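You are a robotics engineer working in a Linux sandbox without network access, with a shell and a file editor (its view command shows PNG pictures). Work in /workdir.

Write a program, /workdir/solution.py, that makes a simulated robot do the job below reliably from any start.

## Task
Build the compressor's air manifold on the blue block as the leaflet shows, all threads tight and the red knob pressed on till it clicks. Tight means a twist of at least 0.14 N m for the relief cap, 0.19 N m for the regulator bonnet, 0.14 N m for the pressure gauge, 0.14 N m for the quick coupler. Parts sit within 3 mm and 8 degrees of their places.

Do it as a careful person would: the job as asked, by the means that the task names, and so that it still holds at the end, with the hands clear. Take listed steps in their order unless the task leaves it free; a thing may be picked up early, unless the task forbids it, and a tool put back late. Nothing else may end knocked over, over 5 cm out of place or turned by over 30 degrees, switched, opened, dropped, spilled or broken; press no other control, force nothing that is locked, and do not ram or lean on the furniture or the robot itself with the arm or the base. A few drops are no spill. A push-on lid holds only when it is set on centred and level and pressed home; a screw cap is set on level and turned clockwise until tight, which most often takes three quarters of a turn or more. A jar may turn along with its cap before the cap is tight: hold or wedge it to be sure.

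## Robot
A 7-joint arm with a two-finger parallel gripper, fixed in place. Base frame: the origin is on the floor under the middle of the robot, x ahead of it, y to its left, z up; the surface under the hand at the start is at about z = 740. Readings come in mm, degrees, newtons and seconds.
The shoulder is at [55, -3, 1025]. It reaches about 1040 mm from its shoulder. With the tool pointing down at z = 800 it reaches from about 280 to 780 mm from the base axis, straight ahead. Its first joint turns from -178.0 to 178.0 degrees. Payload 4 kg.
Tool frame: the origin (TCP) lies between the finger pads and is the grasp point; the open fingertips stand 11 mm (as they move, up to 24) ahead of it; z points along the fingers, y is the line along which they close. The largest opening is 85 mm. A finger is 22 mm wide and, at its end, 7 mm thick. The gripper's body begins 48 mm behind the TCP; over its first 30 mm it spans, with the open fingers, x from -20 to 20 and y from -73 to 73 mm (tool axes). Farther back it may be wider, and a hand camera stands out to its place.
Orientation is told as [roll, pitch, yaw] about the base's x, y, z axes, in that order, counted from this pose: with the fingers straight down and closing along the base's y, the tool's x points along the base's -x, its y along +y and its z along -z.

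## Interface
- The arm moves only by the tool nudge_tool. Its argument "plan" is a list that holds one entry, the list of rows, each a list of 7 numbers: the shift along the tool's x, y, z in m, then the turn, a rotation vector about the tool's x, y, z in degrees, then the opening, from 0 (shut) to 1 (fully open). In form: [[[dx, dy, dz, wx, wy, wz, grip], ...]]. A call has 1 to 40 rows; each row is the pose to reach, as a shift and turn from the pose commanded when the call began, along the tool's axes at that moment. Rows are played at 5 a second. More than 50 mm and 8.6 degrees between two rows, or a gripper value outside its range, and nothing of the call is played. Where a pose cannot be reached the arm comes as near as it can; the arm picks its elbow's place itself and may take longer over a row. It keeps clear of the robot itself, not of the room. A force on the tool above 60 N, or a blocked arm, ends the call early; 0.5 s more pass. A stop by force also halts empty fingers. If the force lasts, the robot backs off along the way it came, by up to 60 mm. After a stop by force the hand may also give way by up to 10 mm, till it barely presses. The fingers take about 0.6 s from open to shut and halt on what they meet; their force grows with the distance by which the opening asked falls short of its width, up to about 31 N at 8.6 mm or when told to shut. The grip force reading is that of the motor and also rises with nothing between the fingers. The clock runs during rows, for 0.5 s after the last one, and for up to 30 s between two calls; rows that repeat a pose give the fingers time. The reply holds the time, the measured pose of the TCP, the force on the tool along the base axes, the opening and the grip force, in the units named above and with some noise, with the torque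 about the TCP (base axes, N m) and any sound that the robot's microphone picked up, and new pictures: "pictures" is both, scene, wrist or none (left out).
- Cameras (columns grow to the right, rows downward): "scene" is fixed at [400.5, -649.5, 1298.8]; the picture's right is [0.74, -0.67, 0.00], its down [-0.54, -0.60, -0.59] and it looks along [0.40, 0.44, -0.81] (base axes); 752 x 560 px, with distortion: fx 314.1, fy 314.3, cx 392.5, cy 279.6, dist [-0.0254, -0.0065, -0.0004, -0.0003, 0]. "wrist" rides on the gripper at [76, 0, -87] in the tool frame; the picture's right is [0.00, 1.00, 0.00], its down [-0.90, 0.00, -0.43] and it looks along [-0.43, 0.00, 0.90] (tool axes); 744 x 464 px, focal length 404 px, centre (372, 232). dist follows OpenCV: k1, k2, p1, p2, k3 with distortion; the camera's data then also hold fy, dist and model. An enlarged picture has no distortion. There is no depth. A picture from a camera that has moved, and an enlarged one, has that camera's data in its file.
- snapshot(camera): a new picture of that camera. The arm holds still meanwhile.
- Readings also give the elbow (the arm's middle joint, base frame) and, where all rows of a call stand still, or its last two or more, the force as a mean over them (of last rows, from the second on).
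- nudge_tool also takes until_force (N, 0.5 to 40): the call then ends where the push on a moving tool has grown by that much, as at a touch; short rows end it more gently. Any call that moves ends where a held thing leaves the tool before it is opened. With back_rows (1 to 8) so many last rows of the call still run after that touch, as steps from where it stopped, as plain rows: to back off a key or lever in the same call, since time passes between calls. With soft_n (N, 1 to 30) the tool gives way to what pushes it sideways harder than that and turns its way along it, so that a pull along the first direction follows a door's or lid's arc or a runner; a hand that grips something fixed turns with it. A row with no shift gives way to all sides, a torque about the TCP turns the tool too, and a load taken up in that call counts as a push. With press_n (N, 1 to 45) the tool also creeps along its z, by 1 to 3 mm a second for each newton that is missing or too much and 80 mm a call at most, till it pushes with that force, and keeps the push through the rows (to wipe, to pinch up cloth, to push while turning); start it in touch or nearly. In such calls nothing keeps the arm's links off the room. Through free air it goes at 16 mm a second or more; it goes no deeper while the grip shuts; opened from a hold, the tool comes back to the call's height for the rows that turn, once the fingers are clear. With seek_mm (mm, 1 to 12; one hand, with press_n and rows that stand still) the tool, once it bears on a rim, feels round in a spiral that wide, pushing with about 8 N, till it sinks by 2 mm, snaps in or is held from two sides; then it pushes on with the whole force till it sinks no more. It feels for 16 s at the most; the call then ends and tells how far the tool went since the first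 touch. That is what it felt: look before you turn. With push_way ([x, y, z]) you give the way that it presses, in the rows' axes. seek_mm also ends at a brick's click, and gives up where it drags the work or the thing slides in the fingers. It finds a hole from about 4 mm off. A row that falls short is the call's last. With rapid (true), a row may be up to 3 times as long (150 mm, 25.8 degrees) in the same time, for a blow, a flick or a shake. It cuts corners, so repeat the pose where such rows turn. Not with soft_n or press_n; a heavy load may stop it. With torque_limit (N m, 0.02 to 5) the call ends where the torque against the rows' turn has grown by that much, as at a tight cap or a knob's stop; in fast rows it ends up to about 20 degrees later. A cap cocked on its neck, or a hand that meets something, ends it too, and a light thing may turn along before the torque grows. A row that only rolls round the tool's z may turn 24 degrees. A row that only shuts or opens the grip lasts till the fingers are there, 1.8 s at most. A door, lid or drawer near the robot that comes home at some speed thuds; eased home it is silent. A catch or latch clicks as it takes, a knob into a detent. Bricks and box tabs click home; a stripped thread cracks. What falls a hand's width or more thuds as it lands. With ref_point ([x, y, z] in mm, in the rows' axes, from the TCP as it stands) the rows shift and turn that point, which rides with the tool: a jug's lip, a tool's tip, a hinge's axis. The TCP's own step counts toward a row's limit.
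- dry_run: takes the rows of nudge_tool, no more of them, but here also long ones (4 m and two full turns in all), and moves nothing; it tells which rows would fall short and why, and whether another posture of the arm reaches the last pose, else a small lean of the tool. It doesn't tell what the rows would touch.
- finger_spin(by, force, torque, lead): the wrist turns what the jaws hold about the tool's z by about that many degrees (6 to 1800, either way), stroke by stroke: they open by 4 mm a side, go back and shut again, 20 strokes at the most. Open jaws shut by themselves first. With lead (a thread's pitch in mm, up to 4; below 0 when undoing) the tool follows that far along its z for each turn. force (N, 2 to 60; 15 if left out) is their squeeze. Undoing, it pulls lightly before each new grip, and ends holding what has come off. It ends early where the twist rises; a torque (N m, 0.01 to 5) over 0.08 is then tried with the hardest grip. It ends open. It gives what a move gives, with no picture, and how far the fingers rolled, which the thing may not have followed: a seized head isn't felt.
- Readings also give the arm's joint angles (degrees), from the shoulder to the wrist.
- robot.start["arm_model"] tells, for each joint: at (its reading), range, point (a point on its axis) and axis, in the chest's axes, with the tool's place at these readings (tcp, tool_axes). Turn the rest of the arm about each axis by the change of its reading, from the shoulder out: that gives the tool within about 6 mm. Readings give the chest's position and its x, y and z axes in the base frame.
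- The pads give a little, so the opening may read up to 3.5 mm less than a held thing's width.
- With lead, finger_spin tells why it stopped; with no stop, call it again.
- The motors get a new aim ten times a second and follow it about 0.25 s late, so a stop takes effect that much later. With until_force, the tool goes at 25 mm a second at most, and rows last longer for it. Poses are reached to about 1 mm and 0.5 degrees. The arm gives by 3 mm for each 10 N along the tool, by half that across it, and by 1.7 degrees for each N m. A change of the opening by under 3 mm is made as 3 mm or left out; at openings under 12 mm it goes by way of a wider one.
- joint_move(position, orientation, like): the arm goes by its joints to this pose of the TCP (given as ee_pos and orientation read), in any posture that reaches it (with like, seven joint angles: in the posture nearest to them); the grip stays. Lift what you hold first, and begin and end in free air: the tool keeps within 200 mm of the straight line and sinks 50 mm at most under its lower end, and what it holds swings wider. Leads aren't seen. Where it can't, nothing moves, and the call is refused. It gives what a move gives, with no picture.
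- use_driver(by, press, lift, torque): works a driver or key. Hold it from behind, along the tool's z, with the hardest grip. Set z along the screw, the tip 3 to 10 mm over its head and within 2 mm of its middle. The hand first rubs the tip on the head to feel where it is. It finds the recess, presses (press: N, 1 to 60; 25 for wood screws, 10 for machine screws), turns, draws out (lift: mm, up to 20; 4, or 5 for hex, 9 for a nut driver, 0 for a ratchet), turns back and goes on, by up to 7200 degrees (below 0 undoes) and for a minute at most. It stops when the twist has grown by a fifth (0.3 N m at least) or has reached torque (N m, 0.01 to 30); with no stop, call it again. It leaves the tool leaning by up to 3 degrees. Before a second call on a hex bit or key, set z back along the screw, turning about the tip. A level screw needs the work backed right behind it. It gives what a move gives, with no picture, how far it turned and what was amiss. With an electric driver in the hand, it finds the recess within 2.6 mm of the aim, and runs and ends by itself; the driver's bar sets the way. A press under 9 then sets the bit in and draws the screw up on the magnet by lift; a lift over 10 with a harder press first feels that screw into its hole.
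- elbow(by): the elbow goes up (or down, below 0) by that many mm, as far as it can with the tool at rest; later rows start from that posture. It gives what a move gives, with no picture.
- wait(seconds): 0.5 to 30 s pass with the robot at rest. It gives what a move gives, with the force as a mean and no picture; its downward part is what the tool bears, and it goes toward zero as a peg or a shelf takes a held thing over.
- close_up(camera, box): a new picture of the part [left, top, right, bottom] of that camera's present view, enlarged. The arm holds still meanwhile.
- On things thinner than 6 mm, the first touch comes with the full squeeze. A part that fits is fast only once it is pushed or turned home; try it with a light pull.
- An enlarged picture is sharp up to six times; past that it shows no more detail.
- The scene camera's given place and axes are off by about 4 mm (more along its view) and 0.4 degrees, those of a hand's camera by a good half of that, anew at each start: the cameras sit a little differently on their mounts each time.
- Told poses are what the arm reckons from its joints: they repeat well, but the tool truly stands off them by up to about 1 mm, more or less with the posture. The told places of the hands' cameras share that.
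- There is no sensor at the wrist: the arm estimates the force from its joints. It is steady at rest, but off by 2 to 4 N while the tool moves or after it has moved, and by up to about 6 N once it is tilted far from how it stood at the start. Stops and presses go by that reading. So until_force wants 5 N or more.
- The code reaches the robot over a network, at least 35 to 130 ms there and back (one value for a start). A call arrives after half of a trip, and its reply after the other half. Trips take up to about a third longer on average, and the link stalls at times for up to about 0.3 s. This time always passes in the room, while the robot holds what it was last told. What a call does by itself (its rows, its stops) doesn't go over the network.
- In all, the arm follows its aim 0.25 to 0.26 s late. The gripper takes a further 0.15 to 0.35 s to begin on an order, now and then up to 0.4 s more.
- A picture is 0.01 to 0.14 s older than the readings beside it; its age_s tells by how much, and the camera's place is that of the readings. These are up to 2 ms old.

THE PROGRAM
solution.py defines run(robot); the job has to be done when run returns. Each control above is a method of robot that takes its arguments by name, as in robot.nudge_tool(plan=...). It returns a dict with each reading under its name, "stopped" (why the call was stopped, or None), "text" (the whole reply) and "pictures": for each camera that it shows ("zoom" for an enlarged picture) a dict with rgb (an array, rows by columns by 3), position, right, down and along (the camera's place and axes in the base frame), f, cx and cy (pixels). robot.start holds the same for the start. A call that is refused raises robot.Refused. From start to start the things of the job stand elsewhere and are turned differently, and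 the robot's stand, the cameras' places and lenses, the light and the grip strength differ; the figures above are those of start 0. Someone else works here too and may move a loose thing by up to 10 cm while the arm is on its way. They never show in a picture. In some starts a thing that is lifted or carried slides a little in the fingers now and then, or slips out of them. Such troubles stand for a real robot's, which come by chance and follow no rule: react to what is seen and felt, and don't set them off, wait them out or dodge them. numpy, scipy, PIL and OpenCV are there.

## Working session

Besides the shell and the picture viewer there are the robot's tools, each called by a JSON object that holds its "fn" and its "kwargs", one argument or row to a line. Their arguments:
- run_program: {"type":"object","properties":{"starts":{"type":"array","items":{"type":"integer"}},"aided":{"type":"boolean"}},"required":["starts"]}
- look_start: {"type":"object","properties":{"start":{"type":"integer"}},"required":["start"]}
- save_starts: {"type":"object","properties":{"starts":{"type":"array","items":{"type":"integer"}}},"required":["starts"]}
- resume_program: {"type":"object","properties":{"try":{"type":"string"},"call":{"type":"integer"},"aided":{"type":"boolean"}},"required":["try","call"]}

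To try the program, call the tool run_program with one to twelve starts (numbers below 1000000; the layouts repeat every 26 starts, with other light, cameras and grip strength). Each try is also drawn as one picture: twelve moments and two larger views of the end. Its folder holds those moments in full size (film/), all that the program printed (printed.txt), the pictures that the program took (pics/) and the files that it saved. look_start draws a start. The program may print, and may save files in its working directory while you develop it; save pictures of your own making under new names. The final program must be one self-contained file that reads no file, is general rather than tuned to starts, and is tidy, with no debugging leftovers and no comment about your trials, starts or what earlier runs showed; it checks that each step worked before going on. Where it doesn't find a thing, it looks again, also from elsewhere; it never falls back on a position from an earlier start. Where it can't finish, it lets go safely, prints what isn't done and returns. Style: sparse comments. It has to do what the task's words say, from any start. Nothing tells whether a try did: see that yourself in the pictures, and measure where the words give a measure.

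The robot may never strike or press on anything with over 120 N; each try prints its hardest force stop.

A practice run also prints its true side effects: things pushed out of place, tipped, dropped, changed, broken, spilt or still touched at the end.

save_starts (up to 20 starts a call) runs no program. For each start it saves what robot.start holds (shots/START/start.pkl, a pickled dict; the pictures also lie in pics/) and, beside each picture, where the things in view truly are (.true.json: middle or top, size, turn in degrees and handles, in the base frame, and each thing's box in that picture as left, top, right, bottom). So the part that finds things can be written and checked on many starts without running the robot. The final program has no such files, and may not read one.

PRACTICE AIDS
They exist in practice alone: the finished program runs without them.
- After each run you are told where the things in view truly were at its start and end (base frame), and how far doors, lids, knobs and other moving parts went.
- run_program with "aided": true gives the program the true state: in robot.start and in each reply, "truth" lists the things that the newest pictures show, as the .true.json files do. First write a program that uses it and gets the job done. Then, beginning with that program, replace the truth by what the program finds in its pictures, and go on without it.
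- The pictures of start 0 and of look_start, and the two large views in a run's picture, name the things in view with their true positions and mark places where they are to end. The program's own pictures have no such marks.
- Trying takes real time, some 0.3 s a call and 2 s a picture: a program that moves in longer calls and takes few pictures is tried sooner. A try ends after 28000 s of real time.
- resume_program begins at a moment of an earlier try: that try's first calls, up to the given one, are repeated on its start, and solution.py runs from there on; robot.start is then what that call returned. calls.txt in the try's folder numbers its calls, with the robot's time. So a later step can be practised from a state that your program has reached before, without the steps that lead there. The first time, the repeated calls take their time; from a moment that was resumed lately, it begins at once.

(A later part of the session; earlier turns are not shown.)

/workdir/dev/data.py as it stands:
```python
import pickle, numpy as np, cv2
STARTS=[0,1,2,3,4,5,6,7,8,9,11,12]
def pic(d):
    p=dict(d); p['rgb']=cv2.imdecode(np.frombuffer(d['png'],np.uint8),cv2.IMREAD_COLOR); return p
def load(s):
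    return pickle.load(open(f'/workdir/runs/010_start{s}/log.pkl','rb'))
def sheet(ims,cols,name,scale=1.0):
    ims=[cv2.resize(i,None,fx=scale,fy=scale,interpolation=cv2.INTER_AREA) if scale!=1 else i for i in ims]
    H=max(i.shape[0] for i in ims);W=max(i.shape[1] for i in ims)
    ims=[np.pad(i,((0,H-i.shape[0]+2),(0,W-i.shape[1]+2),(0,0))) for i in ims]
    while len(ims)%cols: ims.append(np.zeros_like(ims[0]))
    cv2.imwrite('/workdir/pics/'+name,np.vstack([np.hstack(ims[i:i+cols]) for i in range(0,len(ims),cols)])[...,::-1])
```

```bash
cd /workdir && cat src/60_handling.py src/90_job.py
```

```text
# ---------------------------------------------------------------- handling parts

class Handler(Watcher):
    """Takes parts up, turns them over and sets them down."""

    def __init__(self, robot):
        super().__init__(robot)
        self.grasp = None

    def stages(self, part):
        """Free spots on the table between the robot and the block, the best first."""
        bench = self.bench
        local = lattice(span(-210, 210, 30), (130, 150, 170), (-BLOCK_HEIGHT,))
        spots = bench.block.place(local)
        room = np.full(len(spots), 150.0)
        for other in bench.loose:
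            if other is not part:
                room = np.minimum(room, norm((spots - other.middle) * [1, 1, 0]) - other.reach)
        return spots[np.argsort(abs(local[:, 0]) / 5 + abs(local[:, 1] - 150) / 2 - room)[:3]]

    def plan(self, part, choices, targets, most=np.inf):
        """The best grasp, target and frame of the tool at the target."""
        for count, grasp in enumerate(grasps(part, choices, self.bench, self.arm)):
            if count > 40 or grasp.cost > most:
                return None
            for target in targets:
                frame = placing(grasp, target, self.bench, self.arm, [part])
                if frame is not None:
                    return grasp, target, frame

    def plan_staging(self, part, choosy=True):
        """A move that stands the part up in the open or, if that is awkward or cannot be done, lays it down there."""
        kind, spots = part.kind, self.stages(part)
        tilt = kind.tilts[0]
        standing = [Part.standing(kind, spot + Z * drop) for drop in (0, 1.5, 3) for spot in spots[:2]]
        lying = [Part.resting(kind, spot, lying_axis(tilt, self.bench.block.yaw + yaw)) for spot in spots[:2] for yaw in (0, 180)]
        plan = self.plan(part, top_grasps(part), standing[:2]) if part.tilt < 10 else None
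        return (plan or self.plan(part, side_grasps(part, 0), standing, 6 if choosy else np.inf)
                or self.plan(part, side_grasps(part, tilt), lying) or self.plan(part, end_grasps(part), lying))

    def pick(self, part, grasp):
        """Takes the part and lifts it a little."""
        arm, bench, name = self.arm, self.bench, part.kind.name
        self.go(grasp.at + Z * grasp.hover, grasp.frame)
        arm.settle(grasp.at + Z * grasp.hover, grasp.frame)
        view = arm.look(part.middle, part.reach + 10)
        seen, agree = refine(part, bench, [view], part, (2, 1.5, 1, 0.7, 0.5))
        share = judge(seen, NO_SHIFT, [view], [bench.unexplained(view, [part])])[0][0]
        self.note('hover', share=share, agree=agree, part=part, seen=seen, view=view)
        if agree < 0.35 or agree + share < 0.5 or norm(seen.middle - part.middle) > 4:
            raise Trouble(f'the {name} is not where it was')
        at, frame = grasp.follow(seen)
        arm.play([(at + Z * grasp.hover, frame)] * 3, [grasp.opening] * 3)
        if arm.move(at + Z * 4, frame, step=6, until_force=8):
            raise Trouble(f'the fingers met something at the {name}')
        arm.settle(at + Z * 4, frame)
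        arm.move(at, frame, step=2, rest=1, until_force=8)
        arm.grip(0)
        if abs(arm.gap - grasp.width + 0.5) > 3:
            raise Trouble(f'the grip on the {name} is wrong')
        held = seen.seen_from(arm.at, arm.frame)
        axis = held.axis * [1, 0, 1] if abs(held.axis[1]) < 0.7 else Y * held.axis[1]
        self.held, self.grasp = Part(part.kind, held.middle * [1, 0, 1], axis), grasp
        self.lose(part)
        arm.move(arm.aim + Z * 20, step=7, rest=1)
        self.check_hold()

    def note(self, *a, **k):
        pass

    def carried(self):
        return self.held.carried_to(self.arm.at, self.arm.frame)

    def holding(self):
        return self.held is not None and self.arm.gap > 3.5

    def check_hold(self):
        if not self.holding():
            raise Trouble(f'the {self.held.kind.name} slipped out')

    def look_at_held(self):
        """Corrects the held part's place in the hand, where it may have slid down or tipped."""
        arm, part = self.arm, self.carried()
        self.check_hold()
        view = arm.look(part.middle, part.reach + 15)
        colours = [view.colours(self.bench.shade)]
        across = np.cross(arm.frame[:, 1], -Z)
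        axes = frame_along(np.cross(across, arm.frame[:, 1]), across)
        pads = arm.at + arm.frame[:, 2] * (tip_ahead(arm.gap) - 5)

        aside = 0.1 + 2 * norm(arm.frame[:2, 2])

        def best(tips, tipping):
            fits = []
            for slid, tip in lattice((0, 3, 6, 10), tips):
                seen, agree = fit_part(part.moved(axes[:, 2] * slid, axes[:, 1] * tip, pads), [view], (3, 2, 1.5, 1, 0.7, 0.5),
                                       (aside, 0.7, 2, 0.2, tipping, 0.2), axes, pivot=pads)
                fits.append((seen, agree + judge(seen, NO_SHIFT, [view], colours)[0][0] - norm(seen.middle - part.middle) / 50))
            return max(fits, key=lambda fit: fit[1])

        (seen, score), (tipped, tipped_score) = best((0,), 0.05), best((0, -10, 10), 4)
        shift = (seen.middle - part.middle) @ axes
        seen = part.moved(axes @ (shift - np.clip(shift, -1.2, 1.2) * [1, 0, 1]))
        if angle_between(tipped.axis, part.axis) > 4 and tipped_score > score + 0.3:
            seen = tipped
        self.note('held', view=view, part=part, seen=seen, shift=shift, tipped=tipped, scores=(score, tipped_score))
        self.held = seen.seen_from(arm.at, arm.frame)

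    def pose_for(self, target, frame):
        """The tool's pose, as near this frame as may be, that puts the held part on the target."""
        frame = turn_onto(frame @ self.held.axis, target.axis) @ frame
        return target.middle - frame @ self.held.middle, frame

    def release(self, opening, rise=HOVER):
        arm = self.arm
        self.held = None
        arm.grip(opening)
        arm.move(arm.aim + Z * rise, step=9, rest=1)

    def set_down(self, target, frame):
        arm = self.arm
        at, frame = self.pose_for(target, frame)
        self.go(at + Z * 18, frame)
        self.look_at_held()
        at, frame = self.pose_for(target, frame)
        arm.settle(at + Z * 15, frame)
        arm.move(at + Z * 4, step=3, until_force=8) or arm.move(at - Z * 1.5, step=0.8, rest=1, until_force=5)
        self.check_hold()
        self.bench.loose.append(Part.resting(target.kind, target.middle * [1, 1, 0] + Z * self.bench.table, target.axis))
        self.release(self.grasp.opening, self.grasp.hover)

    def stage(self, part, choosy=True):
        """Brings the part nearer to standing in the open; if it is hemmed in, takes a neighbour away instead."""
        plan, name = self.plan_staging(part, choosy), part.kind.name
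        neighbours = [other for other in self.bench.loose if other is not part and norm(other.middle - part.middle) < 130]
        for other in sorted(neighbours, key=lambda other: norm(other.middle - part.middle) - other.reach):
            if plan:
                break
            part = self.inspect(other)
            plan = part and self.plan_staging(part)
        if not plan:
            raise Trouble(f'there is no way to take the {name}')
        grasp, target, frame = plan
        self.pick(part, grasp)
        self.set_down(target, frame)

    def free_hand(self):
        """After a trouble: sets down what the hand still holds and lifts the hand clear."""
        arm = self.arm
        if self.holding():
            part = self.carried()
            axis = Z if part.tilt < 45 else lying_axis(part.kind.tilts[0], yaw_of(part.axis))
            try:
                arm.move(arm.at + Z * 20, step=7)
                return self.set_down(Part.resting(part.kind, self.stages(None)[0], axis), arm.frame)
            except Trouble:
                if self.holding():
                    arm.move(arm.aim * [1, 1, 0] + Z * self.bench.table, step=2, until_force=6)
        if self.held is not None:
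            self.last_seen[self.held.kind] = self.carried().middle
        self.release(max(arm.opening, min(85.0, arm.gap + 8)))


# ---------------------------------------------------------------- the job

class Step:
    """A part and its port. Heights are of the part's foot over the block: mouth where it may first touch,
    seat where the hand lowers it to, home where it ends. tight is the twist that a thread needs."""

    def __init__(self, kind, port, mouth, seat, home, turns=0, tight=0.0):
        self.kind, self.port, self.mouth, self.seat, self.home = kind, port, mouth, seat, home
        self.turns, self.tight = turns, tight
        self.part, self.block, self.turned, self.done = None, None, 0.0, False

    def standing(self, block, height):
        return Part.standing(self.kind, block.port(self.port) + Z * height)

    def seated(self, part):
        return part is not None and part.foot[2] - self.block.centre[2] < self.seat + (2.7 if self.turns else 3.5)

    def height(self):
        """Where the foot is after the turns so far."""
        return np.interp(self.turned, (0, 360 * self.turns), (self.seat, self.home))


def leaflet_steps():
    return [Step(POPPET, 'relief', 14, 6, 6),
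            Step(SMALL_SPRING, 'relief', 32, 23.9, 23.9),
            Step(CAP, 'relief', 48, 9.2, 3.2, turns=4, tight=0.14),
            Step(PIN, 'regulator', 5, -9.5, -12),
            Step(PISTON, 'regulator', 19, 6.1, 6.1),
            Step(LARGE_SPRING, 'regulator', 38, 28.9, 28.9),
            Step(BONNET, 'regulator', 61, 9.3, 3.3, turns=3, tight=0.19),
            Step(KNOB, 'regulator', 78.3, 68.5, 66.2),
            Step(GAUGE, 'gauge', 0, -5.1, -9.1, turns=4, tight=0.14),
            Step(COUPLER, 'inner', 0, -4.1, -8.1, turns=4, tight=0.14),
            Step(COUPLER, 'outer', 0, -4.1, -8.1, turns=4, tight=0.14)]


class Fitter(Handler):
    def __init__(self, robot):
        super().__init__(robot)
        self.steps = leaflet_steps()

    def stack(self, step):
        """The steps whose parts stand on this step's port, from the bottom up."""
        return [other for other in self.steps if other.port == step.port and other.part is not None]

    def window(self, step):
        """The widest range of the tool's yaw, up to 240 degrees, in which the hand has room on the port."""
        arm, bench = self.arm, self.bench
        at = grip_point(step.standing(bench.block, step.home if step.turns else step.seat))
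        yaws = yaw_of(at - arm.shoulder) + 180 + span(-150, 150, 10)
        ats, frames = np.tile(at, (len(yaws), 1)), np.array([tool_frame(yaw) for yaw in yaws])
        skip = [other.part for other in self.stack(step)] + bench.fittings
        room = np.minimum(*(clearance(bench, ats, frames, step.kind.width + extra, skip) for extra in (0, 8)))
        for least in (1.0, -1.5):
            runs, count = ndimage.label(room > least)
            free = yaws[runs == np.bincount(runs)[1:].argmax() + 1] if count else []
            if len(free) > (3 if step.turns else 0):
                return max(free[0], free.mean() - 120), min(free[-1], free.mean() + 120)
        raise Trouble(f'there is no room to fit the {step.kind.name}')

    def working_frame(self, step):
        low, high = self.window(step)
        middle = (low + high) / 2
        near = np.clip(middle + wrap(split_lean(self.arm.frame)[1] - middle), max(low, middle - 70), min(high, middle + 70))
        return tool_frame(high if step.turns else near)

    def sight_block(self, step):
        """The block as seen from where the hand is now, which takes out the arm's errors in this posture."""
        arm, bench = self.arm, self.bench
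        view = arm.look(bench.block.port(step.port), 70)
        hiders = bench.fitted + bench.loose + ([self.carried()] if self.held is not None else [])
        block, _, agree = fit_block(bench.block, [view], arm.mount, (2, 1.5, 1, 0.7, 0.5), (1, 1, 0.01, 0.01),
                                    hidden=lambda eye, points: np.any([part.hides(eye, points, -0.7) for part in hiders], 0))
        self.note('sight', view=view, block=block, agree=agree)
        step.block = block if agree > 0.3 else bench.block

    def clear_round(self, step):
        """Moves away the parts that the hand could no longer take once this step's part stands on its port."""
        bench, kind = self.bench, step.kind
        post = Part.standing(Kind('post', list(zip(kind.tops + 5, kind.radii + 4, kind.colours))), bench.block.port(step.port) + Z * step.home)
        for _ in range(8):
            bench.fitted.append(post)
            near = [part for part in bench.loose if norm((part.middle - post.middle)[:2]) < 130]
            own = self.next_of(kind)
            hemmed = next((part for part in near if part is not own and not self.plan_staging(part)), None)
            bench.fitted.pop()
            if hemmed is None:
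                return
            self.note('hemmed', name=hemmed.kind.name)
            hemmed = self.inspect(hemmed)
            if hemmed is not None:
                self.stage(hemmed)

    def fetch(self, step):
        """Takes the step's part from above, once it stands upright with room round it."""
        for count in range(6):
            part = self.find(step.kind)
            grasp = next(grasps(part, top_grasps(part), self.bench, self.arm), None) if part.tilt < 10 else None
            if grasp:
                return self.pick(part, grasp)
            self.stage(part, choosy=count == 0)
        raise Trouble(f'the {step.kind.name} will not stand upright')

    def lower(self, at):
        """Goes down to this place, or as far as a firm push takes the held part."""
        arm = self.arm
        for _ in range(6):
            if not arm.move(arm.aim * [1, 1, 0] + Z * at[2], step=1.5, rest=1, until_force=6):
                return
            self.check_hold()
            touch = arm.at[2]
            arm.move(arm.aim - Z * 7, step=1.5, rest=2)
            sunk = touch - arm.at[2]
            arm.move(arm.aim * [1, 1, 0] + Z * (arm.at[2] - 0.5), rest=1)
            if sunk < 2 or arm.at[2] < at[2] + 0.5:
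                return

    def insert(self, step):
        """Lowers the held part onto its seat, trying round the port if it lands on the rim."""
        arm, frame = self.arm, self.working_frame(step)
        at, frame = self.pose_for(step.standing(self.bench.block, step.mouth + 18), frame)
        self.go(at, frame)
        arm.settle(at, frame)
        self.sight_block(step)
        height, skip = step.mouth, [other.part for other in self.stack(step)]
        for shift in [np.zeros(3)] + [heading(yaw) * radius for radius in (1.1, 2.1) for yaw in (0, 180, 90, 270)]:
            self.look_at_held()
            at, frame = self.pose_for(step.standing(step.block, step.seat), frame)
            if angle_between(frame[:, 2], -Z) > 12:
                break
            above = at + shift + Z * (height - step.seat + 4)
            arm.move(above, frame, step=3, until_force=8)
            arm.settle(above, frame)
            self.lower(at - Z * np.clip(clearance(self.bench, at, frame, step.kind.width + 8, skip), 0, 4))
            self.check_hold()
            self.note('insert', step=step, at=at, shift=shift)
            if step.seated(self.carried()):
                step.part, self.held = step.standing(self.bench.block, step.home), None
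                return self.bench.fitted.append(step.part)
            height = self.carried().foot[2] - step.block.centre[2]
            arm.move(arm.aim + Z * 5, step=2.5, rest=1)
        raise Trouble(f'the {step.kind.name} will not go in')

    def take_hold(self, step):
        """Grips a part that already stands on its thread."""
        arm, frame = self.arm, self.working_frame(step)
        rise = Z * (step.kind.length - step.kind.tips + 15)
        self.go(grip_point(step.standing(self.bench.block, step.seat)) + rise, frame)
        self.sight_block(step)
        at = grip_point(step.standing(step.block, step.height()))
        arm.grip(step.kind.width + 8)
        arm.settle(at + rise, frame)
        if arm.move(at, step=4, rest=1, until_force=8):
            raise Trouble(f'the fingers met something at the {step.kind.name}')
        arm.grip(0)

    def regrip(self, step, yaw, back):
        """Opens, goes back to the yaw at the height that the thread has come to, and grips again; gives the idle twist."""
        arm, opening = self.arm, step.kind.width + 8
        at = grip_point(step.standing(step.block, step.height()))
        arm.play([(arm.aim * [1, 1, 0] + Z * arm.at[2], arm.aim_frame)] * 3, [arm.opening, opening, opening])
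        idle = arm.twist
        poses = [(at, arm.aim_frame)] + [(at, frame) for _, frame in arm.roll(-back - 3)] + [(at, tool_frame(yaw))] * 3
        if arm.play(poses, [opening] * (len(poses) - 1) + [0]) or abs(arm.gap - step.kind.width + 0.5) > 3:
            raise Trouble(f'the grip on the {step.kind.name} is wrong')
        return idle

    def tighten(self, step, idle):
        """Turns on by small steps; whether the twist came well over what the thread needs."""
        arm, most = self.arm, 0.0
        for _ in range(15):
            arm.play(arm.roll(2))
            most = max(most, arm.twist - idle)
            self.note('twist', twist=arm.twist - idle)
            if most > step.tight + 0.35:
                break
        return most > step.tight + 0.08

    def screw(self, step):
        """Turns the gripped part clockwise, stroke by stroke, until it is tight."""
        arm, (low, high) = self.arm, self.window(step)
        middle, full = (low + high) / 2, 360 * step.turns
        idle, stops = [], 0

        def yaw():
            return middle + wrap(split_lean(arm.aim_frame)[1] - middle)

        if angle_between(arm.frame[:, 2], -Z) > 2 or norm((arm.at - step.block.port(step.port))[:2]) > 2:
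            self.regrip(step, high, high - yaw())
        for _ in range(int((full + 360) / (high - low)) + 10):
            start, pressed = yaw(), arm.aim - Z * 2
            stopped = arm.play([(pressed, arm.aim_frame)] + [(pressed, frame) for _, frame in arm.roll(start - low)], torque_limit=0.3)
            step.turned += start - yaw()
            stops = stops + 1 if stopped and start - yaw() < 60 else int(bool(stopped))
            self.note('stroke', step=step, stopped=stopped)
            idle.append(self.regrip(step, high, high - yaw()))
            if stops >= (2 if step.turned > full - 90 else 6) or step.turned > full + 120:
                if self.tighten(step, np.median(idle)):
                    return
        raise Trouble(f'the {step.kind.name} does not get tight')

    def press(self, step):
        """Presses the knob with the shut fingertips till it clicks."""
        arm, frame = self.arm, self.working_frame(step)
        top = step.standing(step.block, step.seat).at(step.kind.length) + Z * tip_ahead(0)
        self.go(top + Z * 20, frame)
        arm.grip(0)
        for force in (30, 40):
            arm.move(top + Z * 8, step=8)
            arm.move(top - Z * 22, step=1.5, until_force=force) or arm.move(top - Z * 32, step=1.5, until_force=8)
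            self.note('press', step=step, top=top)
            arm.move(top + Z * 25, step=6)
            if arm.clicked:
                return arm.grip(step.kind.width + 8)
        raise Trouble('the knob does not click')

    def seen_on_port(self, step):
        """The part as it stands on its port, seen from here; None if it is not there."""
        part = step.standing(step.block, step.home)
        view = self.arm.look(part.middle, part.reach + 15)
        colours = [view.colours(self.bench.shade)]
        rim = step.block.centre[2] + min(step.mouth, PORTS[step.port][1]) + 0.5
        fits = [fit_part(part.moved(Z * rise), [view], (2, 1.5, 1, 0.7, 0.5), (0.5, 0.5, 3, 2, 2, 0.1),
                         hidden=lambda eye, points: points[:, 2] < rim) for rise in (0, 3, 6, 9)]
        scores = np.array([agree + judge(seen, NO_SHIFT, [view], colours)[0][0] for seen, agree in fits])
        self.note('on_port', step=step, view=view, fits=fits, scores=scores)
        return fits[np.argmax(scores - [0, 0.1, 0.25, 0.25])][0] if scores.max() > 0.75 else None

    def audit(self, step):
        """Looks at the step's port and takes up again those steps whose parts do not sit on it."""
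        bench = self.bench
        for top in reversed(self.stack(step)):
            if top.done and top.turns:
                return
            eye, seen = None, None
            for _ in range(2):
                at, frame = self.viewpoint(top.part, eye, (200, 270))
                self.look_from((at, frame))
                eye, seen = at + frame @ CAMERA_AT, self.seen_on_port(top) or seen
                if top.seated(seen):
                    return
            bench.fitted.remove(top.part)
            self.last_seen[top.kind] = top.part.middle
            top.part, top.turned, top.done = None, 0.0, False
            if seen is not None:
                return bench.loose.append(seen)

    def fit(self, step):
        if step.part is None:
            self.clear_round(step)
            self.fetch(step)
            self.arm.clicked = False
            self.insert(step)
        elif step.turns:
            self.take_hold(step)
        if step.turns:
            self.screw(step)
        self.release(step.kind.width + 8, max(HOVER, step.kind.length - step.kind.tips + 8))
        if step.kind is KNOB:
            self.press(step)
        elif not step.turns and not step.seated(self.seen_on_port(step)):
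            raise Trouble(f'the {step.kind.name} does not sit on its port')
        step.done = True

    def pending(self):
        return [step for step in self.steps if not step.done]

    def build(self):
        troubles, shaken = dict.fromkeys(self.steps, 0), None
        while self.pending():
            try:
                if shaken is not None:
                    self.free_hand()
                    self.audit(shaken)
                step, shaken = self.pending()[0], None
                self.note('step', step=step)
                self.fit(step)
            except (Trouble, self.robot.Refused) as trouble:
                self.note('trouble', trouble=trouble)
                troubles[step] += 1
                shaken = step
                if troubles[step] > 7:
                    raise

    def withdraw(self):
        arm, block = self.arm, self.bench.block
        home = block.place([0, 170, 200])
        self.go(home, tool_frame(yaw_of(home - arm.shoulder) + 180))


def run(robot):
    fitter = Fitter(robot)
    for stage in (fitter.survey, fitter.build, fitter.free_hand, fitter.withdraw):
        try:
            stage()
        except (Trouble, robot.Refused) as trouble:
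            print(f'Trouble: {trouble}.')
            if fitter.bench is None:
                break
    if fitter.pending():
        print('Not done:', ', '.join(step.kind.name for step in fitter.pending()))
```

```bash
cd /workdir && cat dev/trace.py dev/lib.py dev/rep.sh dev/v_kept.py; ls runs dev; df -h . | tail -1
```

```text
import pickle, time, traceback
_T=dict(f=None,n=0,robot=None,truth={},call=0)
def log(*a):
    if _T['f'] is None: _T['f']=open('log.txt','w')
    with np.printoptions(precision=2,suppress=True,linewidth=200):
        print('%6.1f #%d'%(_T.get('t',0),_T['call']),*[round(float(x),2) if isinstance(x,(float,np.floating)) else x for x in a],file=_T['f'],flush=True)
def pack(v,**k):
    return dict(png=cv2.imencode('.jpg',v.rgb,[1,95,cv2.IMWRITE_JPEG_SAMPLING_FACTOR,cv2.IMWRITE_JPEG_SAMPLING_FACTOR_444])[1].tobytes(),position=v.told_at,right=v.told_axes[:,0],down=v.told_axes[:,1],along=v.told_axes[:,2],f=v.f,cx=v.cx,cy=v.cy,gap=getattr(v,'gap',None),**k)
def pp(p): return None if p is None else (p.kind.name,p.middle,p.axis)
def state(w,field=False):
    a,b=w.arm,w.bench
    d=dict(at=a.at,frame=a.frame,aim=a.aim,aim_frame=a.aim_frame,gap=a.gap,opening=a.opening,mount=a.mount,joints=a.joints,shoulder=a.shoulder,lens=a.lens,held=pp(w.held))
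    if b: d.update(block=(b.block.centre,b.block.yaw),shade=b.shade,loose=[pp(p) for p in b.loose],fitted=[pp(p) for p in b.fitted],leaflet=None if b.leaflet is None else b.leaflet.corners)
    if b and field: d.update(field=None if b.field is None else b.field.astype(np.float16),field_low=b.field_low)
    return d
def keep(tag,w,field=False,**k):
    with open('keep.pkl','ab') as f: pickle.dump(dict(tag=tag,t=_T.get('t',0),call=_T['call'],state=state(w,field),truth=_T['truth'],**k),f)
class Spy:
    def __init__(self,robot): self._r=robot; self.start=robot.start; self.Refused=robot.Refused; self.calls=0
    def __getattr__(self,n):
        f=getattr(self._r,n)
        def g(**k):
            r=f(**k); self.calls+=1; _T['t']=r.get('t',_T.get('t',0)); _T['call']=self.calls; _T['reply']=r
            if r.get('truth') is not None: _T['truth']=r['truth']
            lines=[l for l in r['text'].split('\n') if any(w in l for w in ('sound','short','heard','click','thud'))]
            st=r.get('stopped') or ''
            if lines or (st and 'as much as was asked' not in st and 'torque grew' not in st): log('   !',n,st[:110],' / '.join(lines)[:160])
            return r
        return g
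def true_of(part):
    c=[t for t in _T['truth'] if t['name']==part.kind.name]
    if not c: return ''
    t=min(c,key=lambda t:norm(t['centre']-part.middle))
    return 'tb %s tilt %s/%.0f'%((np.array(t['centre'])-part.middle).round(1),t['tilt'],part.tilt)
_vinit=View.__init__
def vinit(self,picture,mount=np.zeros(6),gap=None): _vinit(self,picture,mount,gap); self.gap=gap
View.__init__=vinit
def wrap_method(cls,name,after):
    f=getattr(cls,name)
    def g(self,*a,**k):
        r=f(self,*a,**k); after(self,r,*a,**k); return r
    setattr(cls,name,g)
def _inspect(self,r,part):
    log('inspect',part.kind.name,*(('LOST',) if r is None else (true_of(r),'moved',(r.middle-part.middle).round(1))))
wrap_method(Watcher,'inspect',_inspect)
wrap_method(Watcher,'search',lambda self,r,kind:log('SEARCH',kind.name,[k.name for k in self.missing()]))
_recognise=recognise
def recognise(part,bench,views):
    r=_recognise(part,bench,views); log('  recognise',part.kind.name,r[1]); keep('recognise',_T['w'],views=[pack(v) for v in views],part=pp(part),found=pp(r[0])); return r
_stock=Watcher.take_stock
def stock(self,views):
    before=list(self.bench.loose); _stock(self,views)
    gone=[p for p in before if not any(p is q for q in self.bench.loose)]; new=[p for p in self.bench.loose if not any(p is q for q in before)]
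    if gone or new or self.missing():
        log('  STOCK gone',[p.kind.name for p in gone],'new',[(p.kind.name,true_of(p)) for p in new],'missing',[k.name for k in self.missing()]); keep('stock',self,views=[pack(v) for v in views],before=[pp(p) for p in before])
Watcher.take_stock=stock
def _pick(self,r,part,g):
    log('pick',part.kind.name,'cost',g.cost,'lean',round(angle_between(g.frame[:,2],-Z)),'slant',round(angle_between(g.held.axis,-Z)),'w',g.width,'gap',self.arm.gap,'grip',_T['reply']['grasp_force'],'J',self.arm.joints.round())
wrap_method(Handler,'pick',_pick)
_map=Bench.map_others
def map_others(self,views): _map(self,views); keep('survey',_T['w'],True,views=[pack(v) for v in views])
Bench.map_others=map_others
wrap_method(Watcher,'survey',lambda self,r:log('survey',self.bench.block.centre,self.bench.block.yaw,self.arm.mount,len(self.bench.loose),'leaflet',self.bench.leaflet is not None))
def note(self,tag,**k):
    arm=self.arm
    if tag=='hover':
        log('  hover share',k['share'],'agree',k['agree'],k['seen'].middle-k['part'].middle,true_of(k['seen'])); keep(tag,self,view=pack(k['view']),part=pp(k['part']),seen=pp(k['seen']))
    elif tag=='held':
        p=k['part']; log('  held','SLID' if norm(k['seen'].middle-p.middle)>1.5 or angle_between(k['seen'].axis,p.axis)>1 else '',k['shift'],'tip',angle_between(k['tipped'].axis,p.axis),np.array(k['scores']),true_of(p),'gap',arm.gap)
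        keep(tag,self,view=pack(k['view']),part=pp(p),steady=pp(k['seen']))
    elif tag=='step': log('=====',k['step'].kind.name)
    elif tag=='sight':
        log('  sight',k['block'].centre-self.bench.block.centre,k['agree']); keep(tag,self,view=pack(k['view']),block=k['block'].centre)
    elif tag=='insert':
        log('insert',k['step'].kind.name,'shift',k['shift'][:2],'off',arm.at-k['at'],'foot',self.carried().foot[2]-k['step'].block.centre[2]-k['step'].seat,arm.force); keep(tag,self,at=k['at'])
    elif tag=='stroke': log('  stroke',round(k['step'].turned),arm.at-arm.aim,arm.twist,'STOP' if k['stopped'] else '')
    elif tag=='twist': log('  twist',k['twist'])
    elif tag=='press': log('press',arm.at-k['top'],arm.force,arm.clicked)
    elif tag=='on_port':
        s=k['step']; log('on_port',s.kind.name,np.array([(f.foot[2]-s.block.centre[2]-s.home,a,c) for (f,a),c in zip(k['fits'],k['scores'])]).ravel(),[(t['foot_top_z'],t['tilt']) for t in _T['truth'] if t['name']==s.kind.name and norm((t['centre']-s.block.port(s.port))[:2])<20])
        keep(tag,self,view=pack(k['view']),step=(s.kind.name,s.port,s.home),block=s.block.centre)
    elif tag=='trouble': log('TROUBLE',k['trouble']); keep(tag,self)
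    else: log(tag,k)
Handler.note=note
_finit=Fitter.__init__
def finit(self,robot): _finit(self,robot); _T['w']=self
Fitter.__init__=finit
_run=run
def run(robot):
    t0=time.process_time()
    try: _run(Spy(robot))
    except Exception: log('CRASH',traceback.format_exc()[-700:]); keep('crash',_T['w']); print('CRASH')
    log('end cpu',time.process_time()-t0)
import glob,sys
sys.path.insert(0,'/workdir/dev')
for _f in sorted(glob.glob('/workdir/src/[0-9]*.py')): exec(compile(open(_f).read(),_f,'exec'))
from data import *
BY={k.name:k for k in KINDS}
def mkview(d,mount): return View(pic(d),mount,d.get('gap'))
def overlay(v,parts,crop=None,col=(0,255,255),size=None,extra=None):
    im=v.rgb.copy()
    for p in parts:
        for u in v.project(p.edges(v.at)[0]): cv2.circle(im,tuple(int(round(x*8)) for x in u),8,col,-1,cv2.LINE_AA,3)
    if extra is not None:
        for u in v.project(extra): cv2.circle(im,tuple(int(round(x*8)) for x in u),8,(255,0,255),-1,cv2.LINE_AA,3)
    if crop:
        c=v.project(parts[0].middle); h=crop*v.scale(parts[0].middle); size=size or 300
        k=size/2/h
        im=cv2.warpAffine(im,np.array([[k,0,size/2-k*c[0]],[0,k,size/2-k*c[1]]]),(size,size),flags=cv2.INTER_AREA)
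    return im
PAL=np.array([(40,90,40),(255,200,0),(255,0,0),(0,0,0),(255,255,255),(150,150,170),(150,90,40),(0,80,255),(90,0,110)],np.uint8)
def kept(run):
    out=[]
    with open(f'/workdir/runs/{run}/keep.pkl','rb') as f:
        while True:
            try: out.append(pickle.load(f))
            except EOFError: return out
def P_(t): return Part(BY[t[0]],t[1],t[2])
def restore(run,k):
    """Fitter with the state of a kept entry (no robot)."""
    S=k['state']; F=[x for x in kept(run) if x['tag']=='survey'][0]['state']
    w=Fitter.__new__(Fitter); a=w.arm=Arm.__new__(Arm)
    for n in ('at','frame','aim','aim_frame','gap','opening','mount','joints','shoulder','lens'): setattr(a,n,S[n])
    b=w.bench=Bench.__new__(Bench); b.shade=S['shade']; b.set_block(Block(*S['block']))
    b.loose=[P_(p) for p in S['loose']]; b.fitted=[P_(p) for p in S['fitted']]; b.leaflet=None if S['leaflet'] is None else Solid(S['leaflet'])
    b.field=None if F['field'] is None else F['field'].astype(float); b.field_low=F['field_low']
    w.held=S['held'] and P_(S['held']); w.mistakes=[]; w.last_seen={}
    return w
#!/bin/bash
# short report of a run: troubles, slides, searches
for d in runs/$1_start*; do echo "-- $d $(grep -m1 'pick ' $d/log.txt | grep -o 'grip [0-9.]*') picks $(grep -c ' pick ' $d/log.txt) $(tail -1 $d/log.txt | cut -c1-40)"
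grep -E "TROUBLE|SLID|CRASH|SEARCH|LOST|hemmed|   ! |insert.*shift \[ ?-?(0\. +-?)?[12]" $d/log.txt | grep -v "heard: snap$" | cut -c1-${2:-170} | head -${3:-14}; done
import sys; sys.path.insert(0,'/workdir/dev')
from lib import *
# usage: v_kept.py kindword tags runs...
word,tags=sys.argv[1],sys.argv[2].split(',')
ims=[]
for run in sys.argv[3:]:
    for k in kept(run):
        if k['tag'] not in tags: continue
        p=k.get('seen') or k.get('found') or k.get('steady')
        if p is None or word not in p[0]: continue
        for d in k.get('views',[k.get('view')])[-1:]:
            v=mkview(d,k['state']['mount']); part=P_(p)
            a=overlay(v,[part],crop=part.reach+6,size=380)
            v.rgb=PAL[v.colours(k['state']['shade'])]
            b=overlay(v,[part],crop=part.reach+6,size=380)
            cv2.putText(a,f"{run[-2:]} {k['tag']} #{k['call']}",(4,14),0,0.5,(255,255,0),1)
            ims+= [a,b]
import os
n=int(os.environ.get('N',12)); s=int(os.environ.get('S',0))
print(len(ims)//2); sheet(ims[2*s:2*(s+n)],4,'a.png')
dev:
base0.py
cal0.npy
calib.py
collect.py
data.py
exp1.py
exp2.py
exp3.py
lib.py
m1.py
m2.py
m3.py
m4.py
meas.py
mont.py
poses.pkl
rep.sh
t_abs.py
t_block.py
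t_col.py
t_dbg.py
t_find.py
t_fit0.py
t_held.py
t_lab.py
t_leaf.py
t_map.py
t_ov.py
t_plan.py
t_prof.py
t_rack.py
t_tab.py
trace.py
v_hand.py
v_kept.py
v_port.py
v_rec.py
v_slid.py

runs:
002_start0
003_start0
004_start0
005_start0
006_start0
007_start0
008_start0
009_start35
009_start61
009_start9
010_start0
010_start1
010_start11
010_start12
010_start2
010_start3
010_start4
010_start5
010_start6
010_start7
010_start8
010_start9
011_start0
011_start1
011_start12
011_start5
012_start0
012_start1
012_start5
013_start1
014_start1
015_start5
016_start5
017_start0
017_start1
017_start4
017_start5
017_start8
017_start9
018_start8
019_start0
019_start1
019_start11
019_start12
019_start2
019_start3
019_start4
019_start5
019_start6
019_start7
019_start8
019_start9
/dev/vda        252G  3.6G   78G   5% /
```

```bash
cd /workdir && grep -n -i "knob" runs/019_start1/log.txt | cut -c1-200 | head -30; echo; grep -n -i "knob" runs/019_start4/log.txt | cut -c1-200 | head -50; cat dev/data.py | head -60
```

```text
129: 665.1 #401 ===== regulator knob
130: 673.4 #405   recognise regulator knob 1.93
131: 673.4 #406 inspect regulator knob tb [-0.8 -0.6 -1.2] tilt 0/180 moved [-1.   0.3  0. ]
133: 694.1 #420 pick regulator knob cost 3.57 lean 45 slant 135 w 38.4 gap 37.5 grip 25.7 J [-56.  66.  31.  67.  23.  30.  97.]
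135: 713.8 #432   recognise regulator knob 1.75
136: 713.8 #433 inspect regulator knob tb [-1.4 -0.2 -0.9] tilt 90/90 moved [ 4.3 -3.3  0. ]
138: 736.1 #447 pick regulator knob cost 3.5 lean 38 slant 53 w 38.4 gap 37.5 grip 25.5 J [-70.  54.  26.  88. -48.  79. -20.]
140: 757.7 #460   recognise regulator knob 1.96
141: 757.7 #461 inspect regulator knob tb [-1.5  0.2 -1.2] tilt 0/0 moved [0.4 0.3 0. ]
143: 775.3 #474 pick regulator knob cost 1.82 lean 0 slant 0 w 38.4 gap 38.1 grip 26.4 J [-68.  38.  -5. 107.   5.  36. -70.]
146: 789.6 #485 insert regulator knob shift [0. 0.] off [ 0.43  0.44 -1.5 ] foot -1.5 [-3.8  1.7  6.1]

158: 777.5 #508 ===== regulator knob
159: 785.1 #512   recognise regulator knob 1.93
160: 785.1 #513 inspect regulator knob tb [ 0.6  0.2 -1.8] tilt 0/0 moved [-0.8 -0.4  0. ]
162: 801.4 #523 pick regulator knob cost 3.45 lean 38 slant 38 w 38.4 gap 37.6 grip 28.9 J [-30.  73.   6.  38. -11.  32.   8.]
164: 823.8 #537   recognise regulator knob 1.89
165: 823.8 #538 inspect regulator knob tb [-0.6  1.2 -1.8] tilt 0/180 moved [ 0.9 -0.8 -0. ]
167: 841.5 #551 pick regulator knob cost 3.39 lean 45 slant 135 w 38.4 gap 37.6 grip 29.1 J [-51.  53.  -8.  97. -36.  62. -32.]
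169: 865.4 #565   recognise regulator knob 1.49
170: 868.5 #567   recognise regulator knob 1.56
171: 868.5 #568 inspect regulator knob tb [-1.2  0.3 -2.5] tilt 90/90 moved [ 8.5  1.2 -0. ]
173: 889.9 #582 pick regulator knob cost 3.49 lean 37 slant 52 w 38.4 gap 36.8 grip 28.7 J [-23.  54.  28.  92. -48.  78. -17.]
175: 911.0 #595   recognise regulator knob 1.92
176: 911.0 #596 inspect regulator knob tb [-0.3  0.4 -1.8] tilt 0/180 moved [-0.4 -1.9  0. ]
178: 928.4 #609 pick regulator knob cost 3.38 lean 45 slant 135 w 38.4 gap 36.8 grip 29.1 J [-56.  50. -10. 107. -44.  52. -32.]
180: 952.5 #623   recognise regulator knob 1.5
181: 955.5 #625   recognise regulator knob 1.71
182: 955.5 #626 inspect regulator knob tb [-0.3  0.3 -1.5] tilt 90/90 moved [ 0.6  1.2 -0. ]
184: 977.1 #640 pick regulator knob cost 3.49 lean 37 slant 52 w 38.4 gap 36.8 grip 28.9 J [-27.  52.  20.  92. -42.  75. -19.]
186: 998.6 #653   recognise regulator knob 1.9
187: 998.6 #654 inspect regulator knob tb [-0.4  0.9 -1.8] tilt 0/180 moved [-0.3 -2.4 -0. ]
189:1016.7 #667 pick regulator knob cost 3.39 lean 45 slant 135 w 38.4 gap 37.6 grip 28.6 J [-63.  53. -22. 103. -31.  50. -42.]
191:1033.8 #677 TROUBLE the regulator knob will not stand upright
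192:1036.5 #679 ===== regulator knob
193:1043.7 #683   recognise regulator knob 1.75
194:1043.7 #684 inspect regulator knob tb [-0.5 -0.3 -2.5] tilt 90/90 moved [7.8 1.8 0. ]
196:1065.7 #698 pick regulator knob cost 3.49 lean 38 slant 52 w 38.4 gap 36.8 grip 28.5 J [-26.  53.  22.  90. -44.  77. -19.]
198:1086.7 #711   recognise regulator knob 1.91
199:1086.7 #712 inspect regulator knob tb [-0.3 -0.2 -1.8] tilt 0/0 moved [ 0.6 -1.3  0. ]
201:1103.2 #725 pick regulator knob cost 1.91 lean 0 slant 0 w 38.4 gap 36.8 grip 28.6 J [-21.  36.  -3. 111.   2.  33. -74.]
204:1119.7 #738 insert regulator knob shift [0. 0.] off [-0.23  0.3  -1.2 ] foot -1.2 [-1.4 -0.7  4.8]
import pickle, numpy as np, cv2
STARTS=[0,1,2,3,4,5,6,7,8,9,11,12]
def pic(d):
    p=dict(d); p['rgb']=cv2.imdecode(np.frombuffer(d['png'],np.uint8),cv2.IMREAD_COLOR); return p
def load(s):
    return pickle.load(open(f'/workdir/runs/010_start{s}/log.pkl','rb'))
def sheet(ims,cols,name,scale=1.0):
    ims=[cv2.resize(i,None,fx=scale,fy=scale,interpolation=cv2.INTER_AREA) if scale!=1 else i for i in ims]
    H=max(i.shape[0] for i in ims);W=max(i.shape[1] for i in ims)
    ims=[np.pad(i,((0,H-i.shape[0]+2),(0,W-i.shape[1]+2),(0,0))) for i in ims]
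    while len(ims)%cols: ims.append(np.zeros_like(ims[0]))
    cv2.imwrite('/workdir/pics/'+name,np.vstack([np.hstack(ims[i:i+cols]) for i in range(0,len(ims),cols)])[...,::-1])
```

```bash
cd /workdir && N=16 python3 dev/v_kept.py knob recognise 019_start1 019_start4
```

```text
13
```

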